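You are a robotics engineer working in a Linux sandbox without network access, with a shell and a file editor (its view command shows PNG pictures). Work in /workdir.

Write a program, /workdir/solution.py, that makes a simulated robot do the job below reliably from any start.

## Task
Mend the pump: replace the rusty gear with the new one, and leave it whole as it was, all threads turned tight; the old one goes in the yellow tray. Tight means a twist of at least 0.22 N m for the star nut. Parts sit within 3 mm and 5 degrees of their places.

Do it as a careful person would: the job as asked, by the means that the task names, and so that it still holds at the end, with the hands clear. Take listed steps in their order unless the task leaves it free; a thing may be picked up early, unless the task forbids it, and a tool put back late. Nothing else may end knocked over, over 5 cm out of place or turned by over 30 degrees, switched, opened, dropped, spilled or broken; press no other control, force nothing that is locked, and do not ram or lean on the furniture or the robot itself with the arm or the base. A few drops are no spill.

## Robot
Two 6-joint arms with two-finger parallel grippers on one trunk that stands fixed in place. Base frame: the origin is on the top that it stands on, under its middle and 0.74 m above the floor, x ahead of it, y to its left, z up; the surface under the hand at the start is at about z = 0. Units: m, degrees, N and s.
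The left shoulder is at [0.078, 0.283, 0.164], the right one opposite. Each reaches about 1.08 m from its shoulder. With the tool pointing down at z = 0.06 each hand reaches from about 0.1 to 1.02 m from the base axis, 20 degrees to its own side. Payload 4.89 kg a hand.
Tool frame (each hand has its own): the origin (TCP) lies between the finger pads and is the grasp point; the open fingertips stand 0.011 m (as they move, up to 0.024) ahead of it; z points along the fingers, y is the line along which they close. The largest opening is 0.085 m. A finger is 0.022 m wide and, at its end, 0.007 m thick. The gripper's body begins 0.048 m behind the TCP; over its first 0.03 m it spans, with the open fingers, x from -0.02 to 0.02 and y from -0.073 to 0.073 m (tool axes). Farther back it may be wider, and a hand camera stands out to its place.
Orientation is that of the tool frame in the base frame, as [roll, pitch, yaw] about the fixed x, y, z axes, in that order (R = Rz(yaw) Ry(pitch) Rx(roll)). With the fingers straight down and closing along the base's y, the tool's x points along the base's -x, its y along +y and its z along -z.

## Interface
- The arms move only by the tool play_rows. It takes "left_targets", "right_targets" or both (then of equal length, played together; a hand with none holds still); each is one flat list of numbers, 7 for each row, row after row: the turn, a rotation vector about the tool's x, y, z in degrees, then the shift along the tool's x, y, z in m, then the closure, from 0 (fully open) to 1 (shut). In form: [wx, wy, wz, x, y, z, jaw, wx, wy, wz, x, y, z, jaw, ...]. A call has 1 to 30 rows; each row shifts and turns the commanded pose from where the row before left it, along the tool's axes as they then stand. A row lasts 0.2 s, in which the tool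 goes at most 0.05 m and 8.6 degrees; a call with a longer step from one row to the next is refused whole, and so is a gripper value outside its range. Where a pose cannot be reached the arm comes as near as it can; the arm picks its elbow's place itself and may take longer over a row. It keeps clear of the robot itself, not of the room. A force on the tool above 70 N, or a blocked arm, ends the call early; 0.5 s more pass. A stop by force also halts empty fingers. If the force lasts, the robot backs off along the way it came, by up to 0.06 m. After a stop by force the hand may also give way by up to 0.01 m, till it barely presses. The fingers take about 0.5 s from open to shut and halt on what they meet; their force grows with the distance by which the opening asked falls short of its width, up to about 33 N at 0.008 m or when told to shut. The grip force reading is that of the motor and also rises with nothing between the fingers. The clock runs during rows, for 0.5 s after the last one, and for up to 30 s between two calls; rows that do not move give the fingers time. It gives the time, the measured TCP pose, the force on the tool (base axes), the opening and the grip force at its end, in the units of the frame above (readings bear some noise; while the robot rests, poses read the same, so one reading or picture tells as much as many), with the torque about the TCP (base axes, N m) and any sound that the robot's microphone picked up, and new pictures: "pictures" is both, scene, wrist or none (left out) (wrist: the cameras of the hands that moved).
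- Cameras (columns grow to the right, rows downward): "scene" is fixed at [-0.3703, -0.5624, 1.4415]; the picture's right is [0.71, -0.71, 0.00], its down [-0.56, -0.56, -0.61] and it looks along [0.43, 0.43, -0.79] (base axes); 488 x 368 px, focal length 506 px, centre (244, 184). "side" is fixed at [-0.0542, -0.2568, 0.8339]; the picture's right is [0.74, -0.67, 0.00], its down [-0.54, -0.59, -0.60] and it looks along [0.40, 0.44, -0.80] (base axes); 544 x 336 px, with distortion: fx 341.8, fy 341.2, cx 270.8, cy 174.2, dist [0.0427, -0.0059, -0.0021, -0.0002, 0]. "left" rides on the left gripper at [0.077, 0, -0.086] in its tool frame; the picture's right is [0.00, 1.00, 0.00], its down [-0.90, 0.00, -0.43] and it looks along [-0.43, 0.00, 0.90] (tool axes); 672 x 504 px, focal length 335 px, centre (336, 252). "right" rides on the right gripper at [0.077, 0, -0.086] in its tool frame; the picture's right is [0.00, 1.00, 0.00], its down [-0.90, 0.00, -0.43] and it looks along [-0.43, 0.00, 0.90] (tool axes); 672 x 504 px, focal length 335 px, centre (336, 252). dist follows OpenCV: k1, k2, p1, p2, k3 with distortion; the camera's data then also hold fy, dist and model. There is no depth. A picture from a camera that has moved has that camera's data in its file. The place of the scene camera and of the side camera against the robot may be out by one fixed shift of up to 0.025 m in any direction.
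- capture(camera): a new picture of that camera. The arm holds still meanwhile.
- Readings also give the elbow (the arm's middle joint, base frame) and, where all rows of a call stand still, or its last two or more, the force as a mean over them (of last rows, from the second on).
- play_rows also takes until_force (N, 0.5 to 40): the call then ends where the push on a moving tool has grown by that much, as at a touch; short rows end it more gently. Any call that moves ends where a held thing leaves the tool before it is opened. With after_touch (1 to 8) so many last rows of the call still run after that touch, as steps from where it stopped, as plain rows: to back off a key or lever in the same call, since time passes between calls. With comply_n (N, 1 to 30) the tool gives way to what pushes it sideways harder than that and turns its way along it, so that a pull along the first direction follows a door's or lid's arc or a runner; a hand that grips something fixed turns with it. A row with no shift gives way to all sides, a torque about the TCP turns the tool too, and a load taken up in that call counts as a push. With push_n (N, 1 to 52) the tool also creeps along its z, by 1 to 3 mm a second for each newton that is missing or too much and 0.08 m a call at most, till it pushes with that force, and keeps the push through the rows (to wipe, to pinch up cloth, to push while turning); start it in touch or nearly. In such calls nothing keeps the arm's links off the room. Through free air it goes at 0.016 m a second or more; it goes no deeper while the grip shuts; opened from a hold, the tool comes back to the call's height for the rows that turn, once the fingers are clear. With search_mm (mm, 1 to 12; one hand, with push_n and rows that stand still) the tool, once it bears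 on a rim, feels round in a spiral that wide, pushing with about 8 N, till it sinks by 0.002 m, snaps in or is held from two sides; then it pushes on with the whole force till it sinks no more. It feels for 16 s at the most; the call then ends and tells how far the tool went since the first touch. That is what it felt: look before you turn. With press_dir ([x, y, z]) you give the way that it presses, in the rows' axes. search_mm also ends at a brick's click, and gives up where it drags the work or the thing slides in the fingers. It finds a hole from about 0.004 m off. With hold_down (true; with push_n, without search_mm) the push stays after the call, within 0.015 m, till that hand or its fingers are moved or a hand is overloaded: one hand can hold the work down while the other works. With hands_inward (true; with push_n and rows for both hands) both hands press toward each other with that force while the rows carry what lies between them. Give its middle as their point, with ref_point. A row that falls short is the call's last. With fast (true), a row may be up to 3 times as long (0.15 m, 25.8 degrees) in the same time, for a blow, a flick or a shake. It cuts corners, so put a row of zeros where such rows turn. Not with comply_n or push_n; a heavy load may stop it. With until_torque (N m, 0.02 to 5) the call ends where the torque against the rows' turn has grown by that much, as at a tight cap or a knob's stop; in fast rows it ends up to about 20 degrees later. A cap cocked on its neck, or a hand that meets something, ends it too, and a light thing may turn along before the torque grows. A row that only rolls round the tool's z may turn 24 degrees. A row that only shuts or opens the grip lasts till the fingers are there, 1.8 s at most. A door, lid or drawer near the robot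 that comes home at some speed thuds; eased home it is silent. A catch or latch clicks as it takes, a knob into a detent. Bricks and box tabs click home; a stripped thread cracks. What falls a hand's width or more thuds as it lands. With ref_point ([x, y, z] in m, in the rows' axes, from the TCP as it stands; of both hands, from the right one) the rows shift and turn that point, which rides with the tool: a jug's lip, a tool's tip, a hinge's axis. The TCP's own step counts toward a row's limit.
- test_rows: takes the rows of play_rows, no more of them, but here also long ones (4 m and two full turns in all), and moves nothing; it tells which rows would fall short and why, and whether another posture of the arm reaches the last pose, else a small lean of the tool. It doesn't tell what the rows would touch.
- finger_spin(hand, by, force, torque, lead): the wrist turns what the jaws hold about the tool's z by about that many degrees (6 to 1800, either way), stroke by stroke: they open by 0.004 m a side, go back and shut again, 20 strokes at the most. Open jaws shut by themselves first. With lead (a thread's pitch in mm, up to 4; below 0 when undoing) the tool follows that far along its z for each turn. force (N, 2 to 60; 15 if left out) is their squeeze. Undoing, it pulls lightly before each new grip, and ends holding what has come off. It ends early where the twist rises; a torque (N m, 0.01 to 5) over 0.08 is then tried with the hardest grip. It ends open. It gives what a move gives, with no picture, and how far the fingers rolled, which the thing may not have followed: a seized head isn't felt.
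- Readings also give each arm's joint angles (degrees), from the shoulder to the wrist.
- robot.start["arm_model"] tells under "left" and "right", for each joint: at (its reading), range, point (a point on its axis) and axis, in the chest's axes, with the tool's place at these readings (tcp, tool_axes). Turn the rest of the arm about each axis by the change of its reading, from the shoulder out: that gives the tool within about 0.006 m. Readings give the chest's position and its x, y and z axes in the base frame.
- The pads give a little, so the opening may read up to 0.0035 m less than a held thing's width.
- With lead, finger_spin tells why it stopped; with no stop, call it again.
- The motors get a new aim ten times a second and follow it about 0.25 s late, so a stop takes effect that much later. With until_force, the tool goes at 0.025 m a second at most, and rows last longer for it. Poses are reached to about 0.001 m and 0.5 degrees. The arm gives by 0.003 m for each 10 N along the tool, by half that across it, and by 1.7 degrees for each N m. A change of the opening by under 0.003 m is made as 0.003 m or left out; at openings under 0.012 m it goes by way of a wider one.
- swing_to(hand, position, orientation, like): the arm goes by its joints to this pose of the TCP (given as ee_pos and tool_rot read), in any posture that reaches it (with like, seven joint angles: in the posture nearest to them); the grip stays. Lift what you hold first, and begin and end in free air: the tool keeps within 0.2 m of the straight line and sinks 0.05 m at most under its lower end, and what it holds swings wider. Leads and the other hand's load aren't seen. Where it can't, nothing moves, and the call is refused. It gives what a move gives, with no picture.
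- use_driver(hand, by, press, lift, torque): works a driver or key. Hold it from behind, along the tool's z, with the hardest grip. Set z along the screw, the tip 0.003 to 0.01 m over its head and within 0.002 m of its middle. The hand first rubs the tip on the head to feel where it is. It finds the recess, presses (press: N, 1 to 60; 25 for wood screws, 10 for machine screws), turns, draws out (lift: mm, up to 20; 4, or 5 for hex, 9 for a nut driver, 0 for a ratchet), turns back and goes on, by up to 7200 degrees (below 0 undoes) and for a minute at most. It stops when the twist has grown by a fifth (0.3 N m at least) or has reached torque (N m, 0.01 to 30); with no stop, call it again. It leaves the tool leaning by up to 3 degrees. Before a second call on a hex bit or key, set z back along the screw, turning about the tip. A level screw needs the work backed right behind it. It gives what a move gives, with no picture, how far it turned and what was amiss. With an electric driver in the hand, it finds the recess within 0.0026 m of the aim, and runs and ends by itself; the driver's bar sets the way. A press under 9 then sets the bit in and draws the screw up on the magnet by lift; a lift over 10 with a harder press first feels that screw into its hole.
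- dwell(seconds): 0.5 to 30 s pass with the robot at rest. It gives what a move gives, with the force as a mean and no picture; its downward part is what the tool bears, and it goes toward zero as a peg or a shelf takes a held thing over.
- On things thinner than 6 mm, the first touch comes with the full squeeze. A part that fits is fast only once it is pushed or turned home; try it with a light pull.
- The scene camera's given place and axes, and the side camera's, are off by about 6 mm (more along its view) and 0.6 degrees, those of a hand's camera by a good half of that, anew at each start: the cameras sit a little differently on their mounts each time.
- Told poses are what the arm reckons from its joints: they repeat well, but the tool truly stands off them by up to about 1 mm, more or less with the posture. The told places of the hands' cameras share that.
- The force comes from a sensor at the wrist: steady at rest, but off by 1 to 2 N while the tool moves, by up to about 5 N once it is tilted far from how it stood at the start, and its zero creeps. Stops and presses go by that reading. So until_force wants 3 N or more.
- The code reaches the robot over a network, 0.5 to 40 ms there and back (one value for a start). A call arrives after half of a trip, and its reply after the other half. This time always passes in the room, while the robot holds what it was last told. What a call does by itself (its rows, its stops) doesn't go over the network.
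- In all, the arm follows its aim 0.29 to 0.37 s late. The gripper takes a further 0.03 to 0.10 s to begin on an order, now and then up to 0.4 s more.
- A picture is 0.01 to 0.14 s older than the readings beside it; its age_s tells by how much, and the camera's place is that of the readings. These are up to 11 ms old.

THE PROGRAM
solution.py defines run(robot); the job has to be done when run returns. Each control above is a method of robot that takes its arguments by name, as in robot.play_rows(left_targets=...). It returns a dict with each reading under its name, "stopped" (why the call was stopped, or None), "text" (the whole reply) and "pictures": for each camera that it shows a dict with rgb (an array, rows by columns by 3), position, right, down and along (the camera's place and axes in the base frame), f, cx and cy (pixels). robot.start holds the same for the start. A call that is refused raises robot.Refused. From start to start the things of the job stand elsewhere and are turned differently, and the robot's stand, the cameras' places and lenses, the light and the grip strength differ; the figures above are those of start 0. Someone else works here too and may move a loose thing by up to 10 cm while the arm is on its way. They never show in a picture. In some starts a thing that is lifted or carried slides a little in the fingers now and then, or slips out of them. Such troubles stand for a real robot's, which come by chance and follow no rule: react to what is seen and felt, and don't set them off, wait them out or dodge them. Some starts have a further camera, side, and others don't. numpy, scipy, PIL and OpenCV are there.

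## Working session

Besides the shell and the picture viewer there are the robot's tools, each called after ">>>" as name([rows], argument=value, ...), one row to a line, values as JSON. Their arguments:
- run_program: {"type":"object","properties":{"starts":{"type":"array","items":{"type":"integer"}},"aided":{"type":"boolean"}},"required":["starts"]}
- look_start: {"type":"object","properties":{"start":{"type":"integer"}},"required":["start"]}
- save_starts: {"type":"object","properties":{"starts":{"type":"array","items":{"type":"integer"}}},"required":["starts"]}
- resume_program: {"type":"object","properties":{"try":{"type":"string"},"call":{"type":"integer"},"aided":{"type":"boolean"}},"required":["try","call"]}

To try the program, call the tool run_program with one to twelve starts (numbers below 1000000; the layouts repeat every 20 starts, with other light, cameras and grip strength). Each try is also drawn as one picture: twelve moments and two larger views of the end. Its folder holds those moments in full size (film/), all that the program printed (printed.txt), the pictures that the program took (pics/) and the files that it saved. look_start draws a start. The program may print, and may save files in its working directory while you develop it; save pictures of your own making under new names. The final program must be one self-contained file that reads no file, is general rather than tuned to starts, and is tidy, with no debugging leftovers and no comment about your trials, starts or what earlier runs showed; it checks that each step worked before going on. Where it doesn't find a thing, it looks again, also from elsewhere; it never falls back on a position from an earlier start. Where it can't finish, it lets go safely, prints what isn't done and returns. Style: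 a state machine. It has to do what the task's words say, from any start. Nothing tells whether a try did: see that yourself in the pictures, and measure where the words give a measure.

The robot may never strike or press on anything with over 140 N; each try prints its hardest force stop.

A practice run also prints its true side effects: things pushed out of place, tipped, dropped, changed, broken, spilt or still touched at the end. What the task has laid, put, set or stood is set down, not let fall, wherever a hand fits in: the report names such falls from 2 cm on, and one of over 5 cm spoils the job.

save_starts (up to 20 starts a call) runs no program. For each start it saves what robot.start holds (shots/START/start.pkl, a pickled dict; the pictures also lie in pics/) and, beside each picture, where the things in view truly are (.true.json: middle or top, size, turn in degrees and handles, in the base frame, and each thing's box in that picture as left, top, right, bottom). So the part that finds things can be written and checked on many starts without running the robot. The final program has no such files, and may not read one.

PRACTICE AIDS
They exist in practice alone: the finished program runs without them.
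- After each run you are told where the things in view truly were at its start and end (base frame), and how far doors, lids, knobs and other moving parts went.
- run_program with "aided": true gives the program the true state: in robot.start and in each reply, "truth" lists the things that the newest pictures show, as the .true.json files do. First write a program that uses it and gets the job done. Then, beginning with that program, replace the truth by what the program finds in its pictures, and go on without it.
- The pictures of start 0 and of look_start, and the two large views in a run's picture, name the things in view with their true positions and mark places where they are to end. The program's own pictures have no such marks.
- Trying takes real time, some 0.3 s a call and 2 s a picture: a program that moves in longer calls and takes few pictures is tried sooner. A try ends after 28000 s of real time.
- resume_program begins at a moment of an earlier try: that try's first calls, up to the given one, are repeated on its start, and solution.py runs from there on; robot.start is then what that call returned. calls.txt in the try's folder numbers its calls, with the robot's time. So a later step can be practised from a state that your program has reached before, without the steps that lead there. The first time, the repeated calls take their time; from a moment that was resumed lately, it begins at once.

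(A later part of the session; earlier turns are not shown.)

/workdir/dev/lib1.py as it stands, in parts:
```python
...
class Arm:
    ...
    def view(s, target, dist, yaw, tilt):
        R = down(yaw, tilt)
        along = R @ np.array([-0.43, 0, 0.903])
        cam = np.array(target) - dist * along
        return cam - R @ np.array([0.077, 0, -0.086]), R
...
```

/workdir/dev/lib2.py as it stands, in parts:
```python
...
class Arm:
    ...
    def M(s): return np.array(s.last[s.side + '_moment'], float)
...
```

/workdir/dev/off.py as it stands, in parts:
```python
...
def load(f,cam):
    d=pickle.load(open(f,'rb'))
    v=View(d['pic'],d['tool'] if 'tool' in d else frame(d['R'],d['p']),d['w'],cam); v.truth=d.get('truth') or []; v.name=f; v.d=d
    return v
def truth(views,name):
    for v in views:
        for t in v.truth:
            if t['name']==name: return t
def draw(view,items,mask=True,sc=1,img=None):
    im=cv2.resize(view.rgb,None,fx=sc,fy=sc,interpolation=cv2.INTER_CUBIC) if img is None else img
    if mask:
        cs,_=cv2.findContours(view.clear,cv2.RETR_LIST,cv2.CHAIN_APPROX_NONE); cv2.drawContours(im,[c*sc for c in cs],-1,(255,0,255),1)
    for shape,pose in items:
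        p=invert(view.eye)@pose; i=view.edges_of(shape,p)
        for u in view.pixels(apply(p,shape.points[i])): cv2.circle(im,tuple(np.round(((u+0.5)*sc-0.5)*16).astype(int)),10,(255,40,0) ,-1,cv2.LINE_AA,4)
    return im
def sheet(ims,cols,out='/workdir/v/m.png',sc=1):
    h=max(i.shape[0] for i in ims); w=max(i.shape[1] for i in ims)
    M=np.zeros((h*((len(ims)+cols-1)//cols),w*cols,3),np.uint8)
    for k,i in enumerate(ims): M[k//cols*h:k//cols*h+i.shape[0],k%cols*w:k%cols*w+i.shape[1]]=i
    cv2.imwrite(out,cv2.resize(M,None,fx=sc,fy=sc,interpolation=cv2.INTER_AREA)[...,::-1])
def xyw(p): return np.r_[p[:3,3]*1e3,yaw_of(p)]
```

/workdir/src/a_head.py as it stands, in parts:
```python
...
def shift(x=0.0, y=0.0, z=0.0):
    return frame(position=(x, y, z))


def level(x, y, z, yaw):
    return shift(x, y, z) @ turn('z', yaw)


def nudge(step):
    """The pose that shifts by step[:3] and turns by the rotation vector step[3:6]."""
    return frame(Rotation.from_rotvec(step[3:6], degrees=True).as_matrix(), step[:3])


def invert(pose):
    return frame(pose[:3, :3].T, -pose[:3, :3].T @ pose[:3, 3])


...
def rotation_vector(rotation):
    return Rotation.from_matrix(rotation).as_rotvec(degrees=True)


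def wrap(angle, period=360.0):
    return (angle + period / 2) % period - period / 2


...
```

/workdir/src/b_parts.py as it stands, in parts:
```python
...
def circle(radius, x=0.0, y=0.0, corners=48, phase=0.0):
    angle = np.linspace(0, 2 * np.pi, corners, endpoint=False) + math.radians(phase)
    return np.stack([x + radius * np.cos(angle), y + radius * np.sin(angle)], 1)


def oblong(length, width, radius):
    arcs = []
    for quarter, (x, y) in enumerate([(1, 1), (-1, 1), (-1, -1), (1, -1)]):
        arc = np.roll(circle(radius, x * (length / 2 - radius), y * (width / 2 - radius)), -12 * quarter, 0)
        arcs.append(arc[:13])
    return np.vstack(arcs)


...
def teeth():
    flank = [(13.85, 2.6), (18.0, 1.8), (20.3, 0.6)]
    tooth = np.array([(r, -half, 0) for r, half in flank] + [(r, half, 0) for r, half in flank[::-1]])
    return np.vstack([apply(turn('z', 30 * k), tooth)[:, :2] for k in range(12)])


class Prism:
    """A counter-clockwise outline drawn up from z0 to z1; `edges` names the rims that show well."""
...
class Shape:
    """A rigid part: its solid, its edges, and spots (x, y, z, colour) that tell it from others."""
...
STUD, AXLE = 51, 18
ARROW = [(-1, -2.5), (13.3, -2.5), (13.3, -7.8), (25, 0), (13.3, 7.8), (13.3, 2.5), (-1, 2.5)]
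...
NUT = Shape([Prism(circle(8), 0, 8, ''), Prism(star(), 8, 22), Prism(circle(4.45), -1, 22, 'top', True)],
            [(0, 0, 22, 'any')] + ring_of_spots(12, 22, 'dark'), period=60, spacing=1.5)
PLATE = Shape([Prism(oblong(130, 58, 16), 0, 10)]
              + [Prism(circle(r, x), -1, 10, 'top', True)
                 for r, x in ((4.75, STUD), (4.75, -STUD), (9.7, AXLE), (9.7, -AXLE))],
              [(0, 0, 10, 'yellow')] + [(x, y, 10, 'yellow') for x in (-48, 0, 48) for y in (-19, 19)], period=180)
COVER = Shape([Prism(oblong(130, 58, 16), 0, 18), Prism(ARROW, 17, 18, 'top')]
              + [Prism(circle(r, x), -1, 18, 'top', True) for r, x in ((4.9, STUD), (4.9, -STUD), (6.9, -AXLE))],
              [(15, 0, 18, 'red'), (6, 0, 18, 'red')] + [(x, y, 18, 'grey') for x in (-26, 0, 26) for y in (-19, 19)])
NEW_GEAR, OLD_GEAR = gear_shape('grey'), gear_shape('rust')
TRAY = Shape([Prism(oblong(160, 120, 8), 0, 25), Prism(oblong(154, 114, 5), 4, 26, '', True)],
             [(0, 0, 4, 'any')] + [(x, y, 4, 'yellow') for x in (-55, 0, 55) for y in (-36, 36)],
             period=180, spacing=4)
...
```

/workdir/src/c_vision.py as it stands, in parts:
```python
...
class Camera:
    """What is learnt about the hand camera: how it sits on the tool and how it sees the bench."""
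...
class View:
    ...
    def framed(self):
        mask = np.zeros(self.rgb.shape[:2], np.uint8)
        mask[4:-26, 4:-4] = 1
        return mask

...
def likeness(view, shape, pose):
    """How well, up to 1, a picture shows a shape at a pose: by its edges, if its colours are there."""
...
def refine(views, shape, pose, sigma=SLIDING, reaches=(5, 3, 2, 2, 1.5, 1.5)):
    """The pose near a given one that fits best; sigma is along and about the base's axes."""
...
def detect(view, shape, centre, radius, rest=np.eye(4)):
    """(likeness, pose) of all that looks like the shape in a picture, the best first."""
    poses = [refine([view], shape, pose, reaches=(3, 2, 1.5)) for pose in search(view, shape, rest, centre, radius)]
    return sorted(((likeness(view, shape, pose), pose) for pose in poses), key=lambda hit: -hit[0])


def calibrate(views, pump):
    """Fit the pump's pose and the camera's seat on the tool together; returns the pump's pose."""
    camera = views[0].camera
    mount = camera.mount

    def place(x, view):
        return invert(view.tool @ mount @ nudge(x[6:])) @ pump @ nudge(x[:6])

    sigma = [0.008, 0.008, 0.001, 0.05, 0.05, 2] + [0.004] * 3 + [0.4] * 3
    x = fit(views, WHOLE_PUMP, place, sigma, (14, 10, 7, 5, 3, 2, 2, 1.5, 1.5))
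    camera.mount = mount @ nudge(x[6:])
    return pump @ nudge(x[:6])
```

View /workdir/v/m.png

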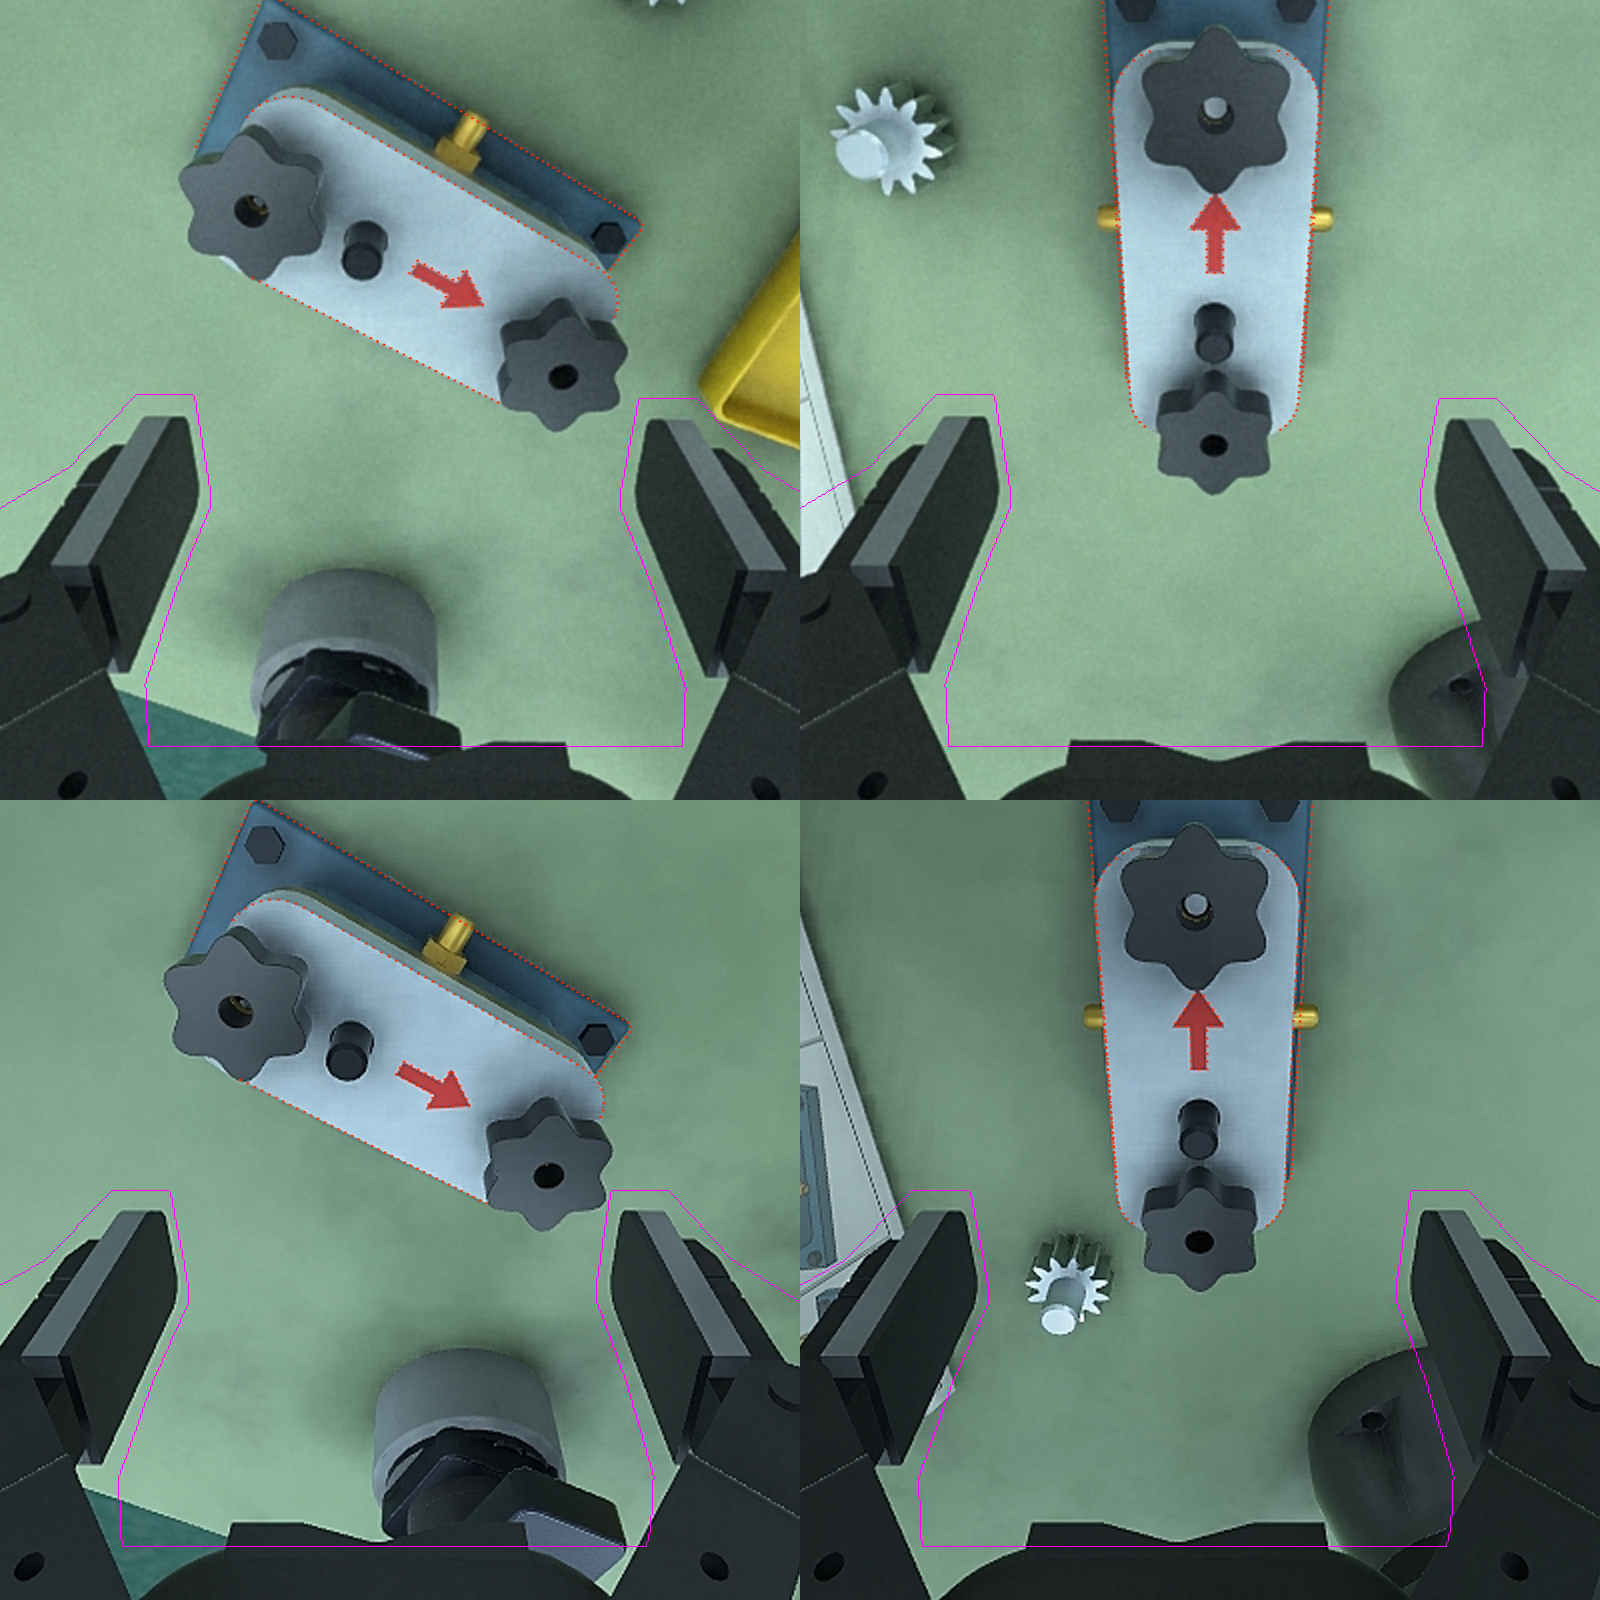

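```bash
cd /workdir; cat > dev/t4.py <<'EOF'
exec(open('/workdir/dev/off.py').read())
D=[]
for d in sorted(glob.glob('/workdir/runs/012_*')):
    cam=Camera(); O=[load(f,cam) for f in sorted(glob.glob(d+'/o?.pkl'))]; A=[load(f,cam) for f in sorted(glob.glob(d+'/a?.pkl'))]
    D.append((cam,O,A,pickle.load(open(d+'/cal2.pk','rb')),np.array(truth(O,'pump cover')['centre'])))
def mk(base,bolts,holes,bz=11,cz=78,az=78,boltz=17):
    return Shape([Prism(oblong(170, 80, 3), 1, bz, base), Prism(oblong(130, 58, 16), 50, cz, 'top'), Prism(oblong(124, 52, 14), 12, 50, ''),Prism(ARROW, 77, az, 'top'),
      Prism(circle(6, -AXLE), 78, 96, ''),*[Prism(circle(21, x), 84, 100, '') for x in (STUD, -STUD)],
      *[Prism(oblong(12, 24, 1) + (0, y), 24, 36, '') for y in (37, -37)],
      *[Prism(circle(7.1, x, y, 6, 30), 12, boltz, bolts) for x in (74, -74) for y in (28, -28)],
      *[Prism(circle(4.45,x),90,100,holes,True) for x in (STUD,-STUD)]],spacing=2)
for name,S in [('top11',mk('top','','')),('topfoot',mk('top foot','','')),('bolts holes',mk('','top','top')),('all',mk('top foot','top','top')),('cover holes',mk('','','top')),('bolts16',mk('','top','top',boltz=16)),('bolts18',mk('','top','top',boltz=18))]:
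    WHOLE_PUMP=S; E=[];PER=[];M=[]
    for cam,O,A,(m,h,P),c in D:
        cam.mount=m
        mount=m
        def place(x, view): return invert(view.tool @ mount @ nudge(x[6:])) @ P @ nudge(x[:6])
        x=fit(A+O,S,place,[0.008, 0.008, 0.001, 0.05, 0.05, 2] + [0.004,0.004,0.008] + [0.4] * 3,(3,2,2,1.5,1.5,1.5))
        cam.mount=mount@nudge(x[6:]); P=P@nudge(x[:6])
        PER.append([xyw(refine([v],S,P,reaches=(2,1.5,1.5)))-xyw(P) for v in A]); E.append(xyw(P)-[c[0]*1e3,c[1]*1e3,0,-90])
        mm=invert(CAMERA_MOUNT)@cam.mount; M.append(np.r_[mm[:3,3]*1e3,rotation_vector(mm[:3,:3])])
    PER=np.array(PER)
    print(name,'err',np.mean(E,0),np.std(E,0),'view rms',np.sqrt((PER**2).mean((0,1))),'mount mean',np.mean(M,0),np.std(M,0)[3:])
EOF
python3 dev/t4.py
```

```text
top11 err [ 0.16  0.1  -0.28 -0.03] [0.44 0.2  0.43 0.07] view rms [0.14 0.15 0.1  0.06] mount mean [-0.09 -0.33 -1.56 -0.03  0.03 -0.  ] [0.21 0.18 0.15]
topfoot err [ 0.14  0.09 -0.48 -0.02] [0.44 0.19 0.42 0.07] view rms [0.14 0.18 0.11 0.06] mount mean [ 0.01 -0.29 -1.27  0.    0.01 -0.02] [0.19 0.18 0.16]
bolts holes err [ 0.16  0.08  0.03 -0.03] [0.43 0.18 0.4  0.06] view rms [0.08 0.11 0.08 0.05] mount mean [-0.13 -0.17 -1.71 -0.    0.04  0.  ] [0.18 0.18 0.16]
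all err [ 0.16  0.12 -0.27 -0.03] [0.43 0.18 0.4  0.07] view rms [0.14 0.16 0.11 0.05] mount mean [-0.04 -0.24 -1.41 -0.    0.02 -0.01] [0.18 0.18 0.15]
cover holes err [ 0.16  0.08  0.   -0.02] [0.43 0.17 0.4  0.06] view rms [0.08 0.11 0.08 0.05] mount mean [-0.12 -0.11 -1.68  0.02  0.04 -0.  ] [0.19 0.18 0.16]
bolts16 err [ 0.16  0.08  0.01 -0.03] [0.43 0.18 0.4  0.06] view rms [0.08 0.12 0.08 0.05] mount mean [-0.13 -0.16 -1.64  0.    0.04  0.  ] [0.18 0.18 0.16]
bolts18 err [ 0.16  0.08 -0.   -0.03] [0.43 0.18 0.4  0.06] view rms [0.08 0.11 0.08 0.05] mount mean [-0.12 -0.2  -1.75 -0.01  0.04 -0.  ] [0.18 0.18 0.16]
```

```bash
cd /workdir; python3 - <<'EOF'
s=open('src/b_parts.py').read()
i=s.index('_CASE = ')
s=s[:i]+'''HOUSING = [Prism(oblong(170, 80, 3), 0, 12, ''), Prism(oblong(124, 52, 14), 12, 50, ''),
           *[Prism(circle(7.1, x, y, 6, 30), 12, 17, 'top') for x in (74, -74) for y in (28, -28)],
           *[Prism(oblong(12, 24, 1) + (0, y), 24, 36, '') for y in (37, -37)]]
OPEN_PUMP = Shape([*HOUSING, *[Prism(circle(21.4, x), 30, 50, 'top', True) for x in (AXLE, -AXLE)],
                   *[Prism(circle(4, x), 50, 86, '') for x in (STUD, -STUD)],
                   *[Prism(circle(3, x), 86, 87, 'top') for x in (STUD, -STUD)],
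                   Prism(circle(3.5, AXLE), 30, 45, 'top'), Prism(circle(17, -AXLE), 30, 50, ''),
                   Prism(circle(9, -AXLE), 50, 70, ''), Prism(circle(6, -AXLE), 70, 95, ''),
                   Prism(circle(4.75, -AXLE), 95, 96, 'top')], spacing=2)
DRIVE_GEAR = Shape([Prism(teeth(), 0, 20, 'top'), Prism(circle(9), 20, 40, ''), Prism(circle(6), 40, 66, '')],
                   period=30, spacing=1.3)
WHOLE_PUMP = Shape([*HOUSING, Prism(oblong(130, 58, 16), 50, 78, 'top'), Prism(ARROW, 77, 78, 'top'),
                    Prism(circle(6, -AXLE), 78, 96, ''),
                    *[Prism(circle(21, x), 84, 100, '') for x in (STUD, -STUD)],
                    *[Prism(circle(4.45, x), 90, 100, 'top', True) for x in (STUD, -STUD)]],
                   [(15, 0, 78, 'red'), (6, 0, 78, 'red')]
                   + [(x, y, 78, 'grey') for x in (-12, 12) for y in (-20, 20)]
                   + [(x, y, 100, 'dark') for x in (STUD, -STUD) for y in (-11, 11)], spacing=2)

'''
open('src/b_parts.py','w').write(s)
s=open('src/c_vision.py').read()
s=s.replace("[0.004] * 3 + [0.4] * 3","[0.004, 0.004, 0.008] + [0.3] * 3").replace("mask[4:-26, 4:-4]","mask[4:-34, 4:-4]")
open('src/c_vision.py','w').write(s)
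EOF
cat > dev/t1.py <<'EOF'
exec(open('/workdir/dev/off.py').read())
for d in sorted(glob.glob('/workdir/runs/01[12]_*')):
    cam=Camera(); O=[load(f,cam) for f in sorted(glob.glob(d+'/o?.pkl'))]; A=[load(f,cam) for f in sorted(glob.glob(d+'/a?.pkl'))]; G=[load(f,cam) for f in sorted(glob.glob(d+'/g?.pkl'))]
    O[1].tone
    def test(shape,c,views,tol=0.015):
        t0=time.time(); hs=[detect(v,shape,(0.25,0),0.45) for v in views]
        good=[max([s for s,p in h if np.linalg.norm(p[:2,3]-c[:2])<tol],default=0) for h in hs]
        bad=max([s for h in hs for s,p in h if np.linalg.norm(p[:2,3]-c[:2])>tol],default=0)
        s,p=max([x for h in hs for x in h],key=lambda x:x[0])
        return '%s bad %.2f (%.1fs)'%(np.array(good),bad,time.time()-t0),p
    c=np.array(truth(O,'pump cover')['centre']); t,p=test(WHOLE_PUMP,c,O)
    P=calibrate(A,p); P=calibrate(A+O,P)
    print(d[-7:],'pump',t,xyw(P)-[c[0]*1e3,c[1]*1e3,0,-90])
    pickle.dump((cam.mount,cam.bench_hue,P),open(d+'/cal.pk','wb'))
    g=truth(O,'new gear'); t,p=test(NEW_GEAR,np.array(g['centre']),O+G,0.005); e=xyw(p)-[g['centre'][0]*1e3,g['centre'][1]*1e3,0,g['yaw']]; e[3]=wrap(e[3],30)
    print('        gear',t,e)
    g=truth(O,'worn parts tray') or truth(O,'yellow tray'); c=np.array(g.get('centre',g.get('top'))); t,p=test(TRAY,c,O,0.01); e=xyw(p)-[c[0]*1e3,c[1]*1e3,0,g['yaw']]; e[3]=wrap(e[3],180)
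    print('        tray',t,e)
EOF
python3 dev/t1.py
```

```text
_start1 pump [0.84 0.87 0.86 0.86] bad 0.28 (7.9s) [-0.17 -0.12 -0.13 -0.03]
        gear [0.77 0.8  0.71 0.72 0.96] bad 0.28 (2.9s) [-0.36  0.04  0.02 -0.  ]
        tray [0.99 0.88 0.   0.86] bad 0.68 (17.0s) [-0.58  0.16  0.09  0.02]
start17 pump [0.86 0.88 0.88 0.88] bad 0.16 (8.4s) [ 0.25  0.11 -0.27 -0.11]
        gear [0.8  0.76 0.8  0.78 0.92] bad 0.26 (3.6s) [ 0.    0.02 -0.01  0.32]
        tray [1.   0.9  0.   0.87] bad 0.85 (19.3s) [-0.53  0.52 -0.02 -0.11]
_start2 pump [0.   0.82 0.8  0.79] bad 0.45 (7.1s) [ 0.19  0.15 -0.06 -0.09]
        gear [0.   0.   0.71 0.74 0.92] bad 0.27 (2.4s) [ 0.17 -0.36  0.02 -0.4 ]
        tray [0.94 0.85 0.   0.83] bad 0.69 (17.8s) [-0.13 -0.19  0.18  0.  ]
_start3 pump [0.64 0.68 0.68 0.63] bad 0.39 (7.6s) [ 0.05 -0.37 -0.74  0.08]
        gear [0.   0.69 0.71 0.74 0.93] bad 0.29 (4.4s) [ 0.25 -0.52  0.03 -0.01]
        tray [0.99 0.88 0.   0.84] bad 0.64 (19.9s) [-0.14  0.01  0.07 -0.01]
start10 pump [0.84 0.79 0.83 0.84] bad 0.26 (5.6s) [ 1.   -0.2  -0.79 -0.11]
        gear [0.83 0.92 0.   0.  ] bad 0.25 (2.7s) [ 0.28 -0.43  0.   -0.4 ]
        tray [0.79 0.82 0.   0.  ] bad 0.23 (13.7s) [ 0.21 -0.11 -0.01 -0.13]
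start12 pump [0.   0.8  0.87 0.81] bad 0.21 (7.2s) [-0.33 -0.11  0.4   0.01]
        gear [0.71 0.71 0.81 0.77 0.84 0.85] bad 0.27 (5.9s) [0.   0.12 0.09 0.41]
        tray [0.75 0.99 0.   0.  ] bad 0.21 (11.3s) [-0.89  0.24  0.03  0.15]
start13 pump [0.   0.81 0.76 0.8 ] bad 0.20 (3.4s) [-0.38  0.2  -0.07  0.09]
        gear [0.8  0.78 0.95 0.8  0.86 0.85] bad 0.24 (3.6s) [-0.92  0.37  0.01 -0.27]
        tray [0.78 0.97 0.   0.  ] bad 0.25 (12.8s) [-0.34  0.98  0.06 -0.06]
start14 pump [0.   0.81 0.85 0.84] bad 0.22 (3.4s) [-0.2   0.28  0.33 -0.05]
        gear [0.81 0.8  0.83 0.   0.87 0.87] bad 0.25 (3.0s) [ 0.34 -0.67 -0.01 -0.32]
        tray [0.98 0.99 0.   0.  ] bad 0.39 (9.3s) [-0.22  0.21  0.03 -0.26]
start18 pump [0.   0.83 0.83 0.79] bad 0.17 (5.4s) [ 0.84 -0.05  0.08 -0.07]
        gear [0.   0.62 0.75 0.76 0.86 0.88] bad 0.30 (3.8s) [ 0.33 -0.43  0.02 -0.36]
        tray [0.6  0.96 0.   0.  ] bad 0.21 (11.9s) [ 0.15  0.38  0.12 -0.13]
start20 pump [0.   0.82 0.82 0.84] bad 0.14 (3.1s) [ 0.19  0.16  0.37 -0.  ]
        gear [0.69 0.68 0.69 0.76 0.77 0.82] bad 0.28 (3.6s) [ 0.24 -0.74  0.07 -0.06]
        tray [0.92 0.94 0.   0.  ] bad 0.27 (12.3s) [-0.2   0.03  0.16 -0.24]
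_start4 pump [0.   0.79 0.82 0.84] bad 0.18 (3.7s) [-0.07  0.27  0.37  0.01]
        gear [0.74 0.71 0.77 0.92 0.86 0.88] bad 0.25 (4.4s) [ 0.02  0.32  0.01 -0.32]
        tray [0.82 0.98 0.   0.  ] bad 0.22 (12.7s) [-0.47  0.62  0.12  0.43]
_start5 pump [0.   0.81 0.84 0.86] bad 0.19 (5.0s) [-0.14 -0.25  0.28 -0.06]
        gear [0.64 0.62 0.71 0.71 0.82 0.83] bad 0.27 (5.9s) [ 0.05 -0.32  0.07 -0.48]
        tray [0.8  0.91 0.   0.  ] bad 0.62 (14.6s) [-0.65 -0.35  0.17  0.03]
_start6 pump [0.78 0.76 0.7  0.86] bad 0.16 (4.4s) [-0.03  0.1   0.09 -0.02]
        gear [0.63 0.62 0.64 0.86 0.83 0.84] bad 0.26 (5.6s) [ 0.5  -0.44  0.02 -0.54]
        tray [0.84 0.92 0.   0.  ] bad 0.25 (13.3s) [-0.78 -0.21  0.16  0.16]
_start7 pump [0.83 0.86 0.85 0.78] bad 0.26 (7.2s) [-0.09  0.05  0.09  0.06]
        gear [0.   0.75 0.92 0.76 0.87 0.87] bad 0.29 (5.1s) [ 0.24  0.32  0.01 -0.37]
        tray [0.8  0.97 0.   0.  ] bad 0.24 (12.5s) [0.36 1.12 0.09 0.2 ]
_start8 pump [0.79 0.81 0.75 0.85] bad 0.27 (4.6s) [ 0.48  0.28 -0.56 -0.14]
        gear [0.74 0.72 0.91 0.79 0.85 0.86] bad 0.28 (3.7s) [ 0.59  0.65  0.01 -0.52]
        tray [0.9  0.98 0.   0.  ] bad 0.27 (11.5s) [-0.37  0.3   0.13  0.03]
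_start9 pump [0.   0.8  0.8  0.77] bad 0.38 (6.2s) [ 0.21  0.18  0.74 -0.04]
        gear [0.74 0.   0.74 0.79 0.86 0.86] bad 0.25 (4.1s) [ 0.17  0.67  0.01 -0.31]
        tray [0.87 0.98 0.   0.  ] bad 0.34 (11.5s) [-0.75 -0.16  0.01 -0.  ]
```

```bash
cd /workdir; sed -i "s/\[(0, 0, 4, 'any')\] + \[(x, y, 4, 'yellow') for x in (-55, 0, 55) for y in (-36, 36)\]/[(x, y, 4, 'yellow') for x in (-58, 0, 58) for y in (-38, 38)]/" src/b_parts.py; cat > dev/t5.py <<'EOF'
exec(open('/workdir/dev/off.py').read())
cam=Camera(); A=[load(f,cam) for f in sorted(glob.glob('/workdir/runs/002_start0/a?.pkl'))]
A[0].tone; P=detect(A[0],WHOLE_PUMP,(0.25,0),0.45)[0][1]; P=calibrate(A,P); print(xyw(P),np.array([likeness(v,WHOLE_PUMP,P) for v in A]))
pickle.dump((cam.mount,cam.bench_hue,P),open('/workdir/runs/002_start0/cal.pk','wb'))
L=lambda n:load('/workdir/runs/%s_start0/%s.pkl'%tuple(n.split('/')),cam)
ims=[]
for n in ['006/e4','006/e1','007/h3','008/n1','008/c1','008/p1']:
    v=L(n); items=[]; out=[]
    for nm,S,rest in [('nut',NUT,np.eye(4)),('plate',PLATE,np.eye(4)),('cover',COVER,np.eye(4)),('new',NEW_GEAR,np.eye(4)),('old',OLD_GEAR,shift(z=0.004)),('tray',TRAY,np.eye(4))]:
        t0=time.time(); h=detect(v,S,(0.22,0),0.3,rest); out.append('%s %s %.1fs'%(nm,np.array([s for s,p in h[:3]]),time.time()-t0))
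        items+=[(S,p) for s,p in h if s>0.45]
    print(n,out); items.append((OPEN_PUMP,P)); ims.append(draw(v,items))
sheet(ims,3,sc=0.85)
for n in ['006/e0','006/e1','006/e2','006/e3','007/h3','007/h2']:
    v=L(n); q=refine([v],OPEN_PUMP,P); 
    h=max([(likeness(v,DRIVE_GEAR,g),g) for g in [refine([v],DRIVE_GEAR,P@level(-0.018,0,0.03,a),[.0003,.0003,.0002,.1,.1,5],(3,2,1.5)) for a in (0,10,20)]],key=lambda x:x[0])
    print(n,likeness(v,OPEN_PUMP,P),xyw(q)-xyw(P),'drive',h[0],xyw(invert(P)@h[1]))
EOF
python3 dev/t5.py
```

```text
Traceback (most recent call last):
  File "/workdir/dev/t5.py", line 2, in <module>
    cam=Camera(); A=[load(f,cam) for f in sorted(glob.glob('/workdir/runs/002_start0/a?.pkl'))]
                     ~~~~^^^^^^^
  File "<string>", line 8, in load
KeyError: 'w'
```

View /workdir/v/m.png

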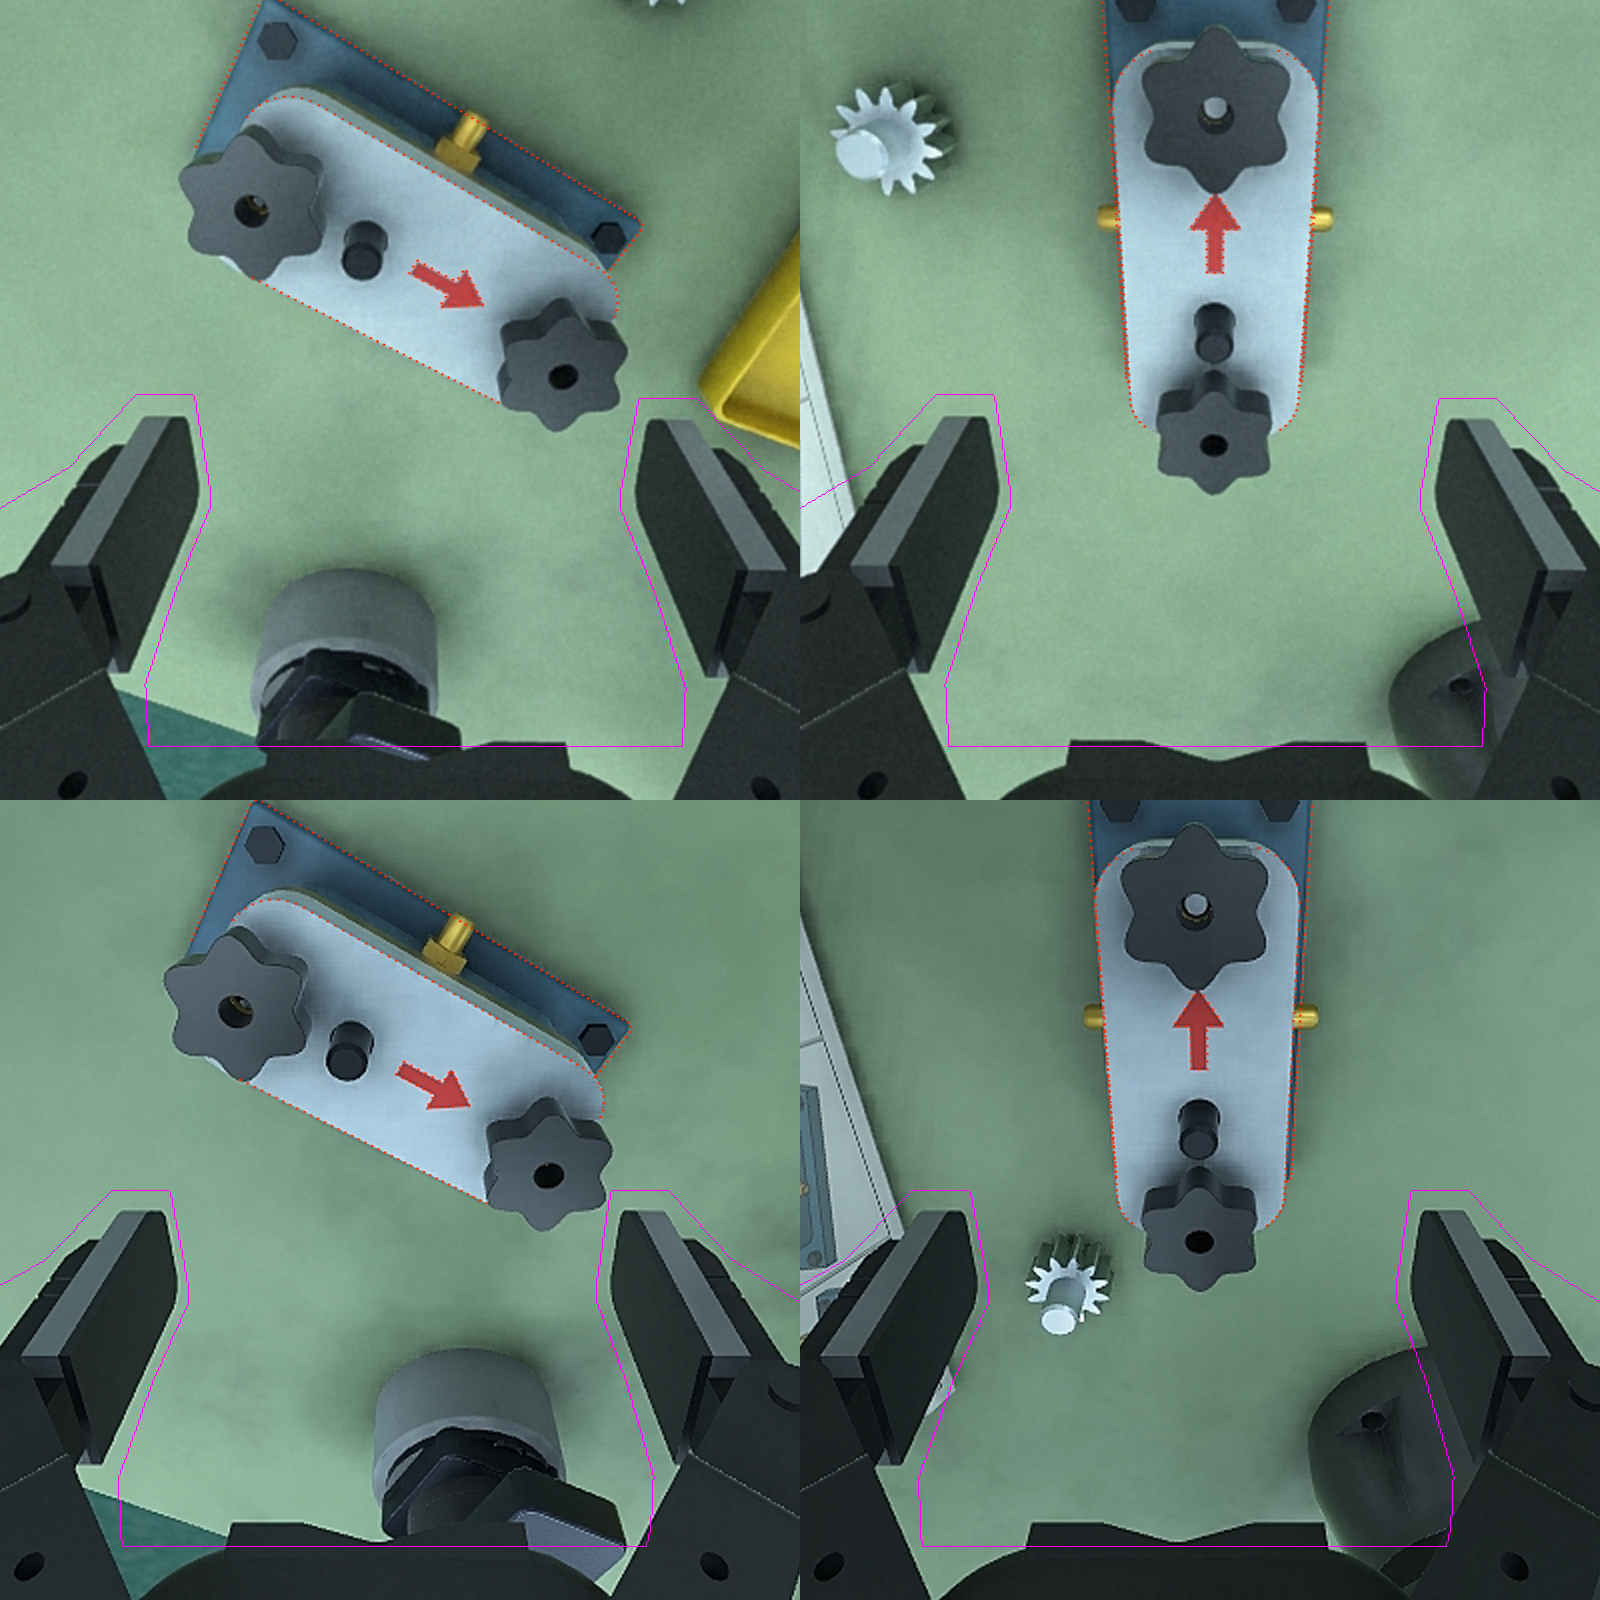

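```bash
cd /workdir; sed -i "s/d\['w'\],cam/d.get('w',0.0853),cam/" dev/off.py; python3 dev/t5.py
```

```text
[244.72  99.8   -0.47 -90.05] [0.87 0.   0.93 0.9  0.9  0.91 0.87 0.89]
006/e4 ['nut [0.89 0.82 0.25] 0.7s', 'plate [0.9  0.4  0.35] 2.3s', 'cover [0.95 0.4  0.17] 0.5s', 'new [0.81 0.22 0.2 ] 0.6s', 'old [0.63] 0.1s', 'tray [0.87 0.27 0.25] 2.3s']
006/e1 ['nut [0.28 0.23 0.23] 1.7s', 'plate [0.96 0.19 0.18] 4.5s', 'cover [0.9  0.52] 2.1s', 'new [0.74] 1.3s', 'old [] 0.2s', 'tray [0.13 0.11 0.09] 1.6s']
007/h3 ['nut [0.28 0.23 0.15] 1.0s', 'plate [0.96 0.17 0.15] 2.8s', 'cover [0.9  0.49 0.28] 1.9s', 'new [0.29 0.16 0.16] 1.2s', 'old [] 0.2s', 'tray [0.16 0.15 0.  ] 1.2s']
008/n1 ['nut [0.85 0.8  0.19] 1.9s', 'plate [0.21 0.2  0.19] 24.1s', 'cover [] 0.6s', 'new [0.1  0.09 0.09] 0.6s', 'old [0.17 0.14 0.14] 0.9s', 'tray [0.37 0.   0.  ] 16.9s']
008/c1 ['nut [0.85 0.21 0.2 ] 2.9s', 'plate [0.14 0.12 0.  ] 3.3s', 'cover [0.96 0.32] 4.1s', 'new [0.08 0.08 0.07] 2.3s', 'old [] 0.8s', 'tray [0. 0.] 3.7s']
008/p1 ['nut [0.19 0.18 0.16] 2.1s', 'plate [0.93 0.17 0.12] 5.4s', 'cover [0.34 0.08] 1.8s', 'new [0.21 0.21 0.11] 1.9s', 'old [] 0.4s', 'tray [0.27 0.19 0.14] 3.4s']
006/e0 0.8079101467024149 [-0.04  0.04  0.26 -0.05] drive 0.5913656944216663 [-17.84  -0.08  30.     0.22]
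006/e1 0.7811419363466895 [-0.01 -0.12  0.09 -0.02] drive 0.888435690823473 [-17.65  -0.02  29.9    0.02]
006/e2 0.7993600988674996 [0.22 0.1  0.12 0.03] drive 0.7693880543402781 [-17.88   0.18  30.02   0.26]
006/e3 0.7786408816828789 [ 0.01 -0.02 -0.09 -0.08] drive 0.8070265491916663 [-17.84  -0.33  29.86   0.04]
007/h3 0.7060856629402846 [-0.11 -0.18  0.07 -0.07] drive 0.792017866368552 [-18.02  -0.08  30.01   0.09]
007/h2 0.588164857452163 [ 0.13 -0.26  0.01 -0.  ] drive 0.3267880919704313 [-17.96  -0.12  29.98  -0.39]
```

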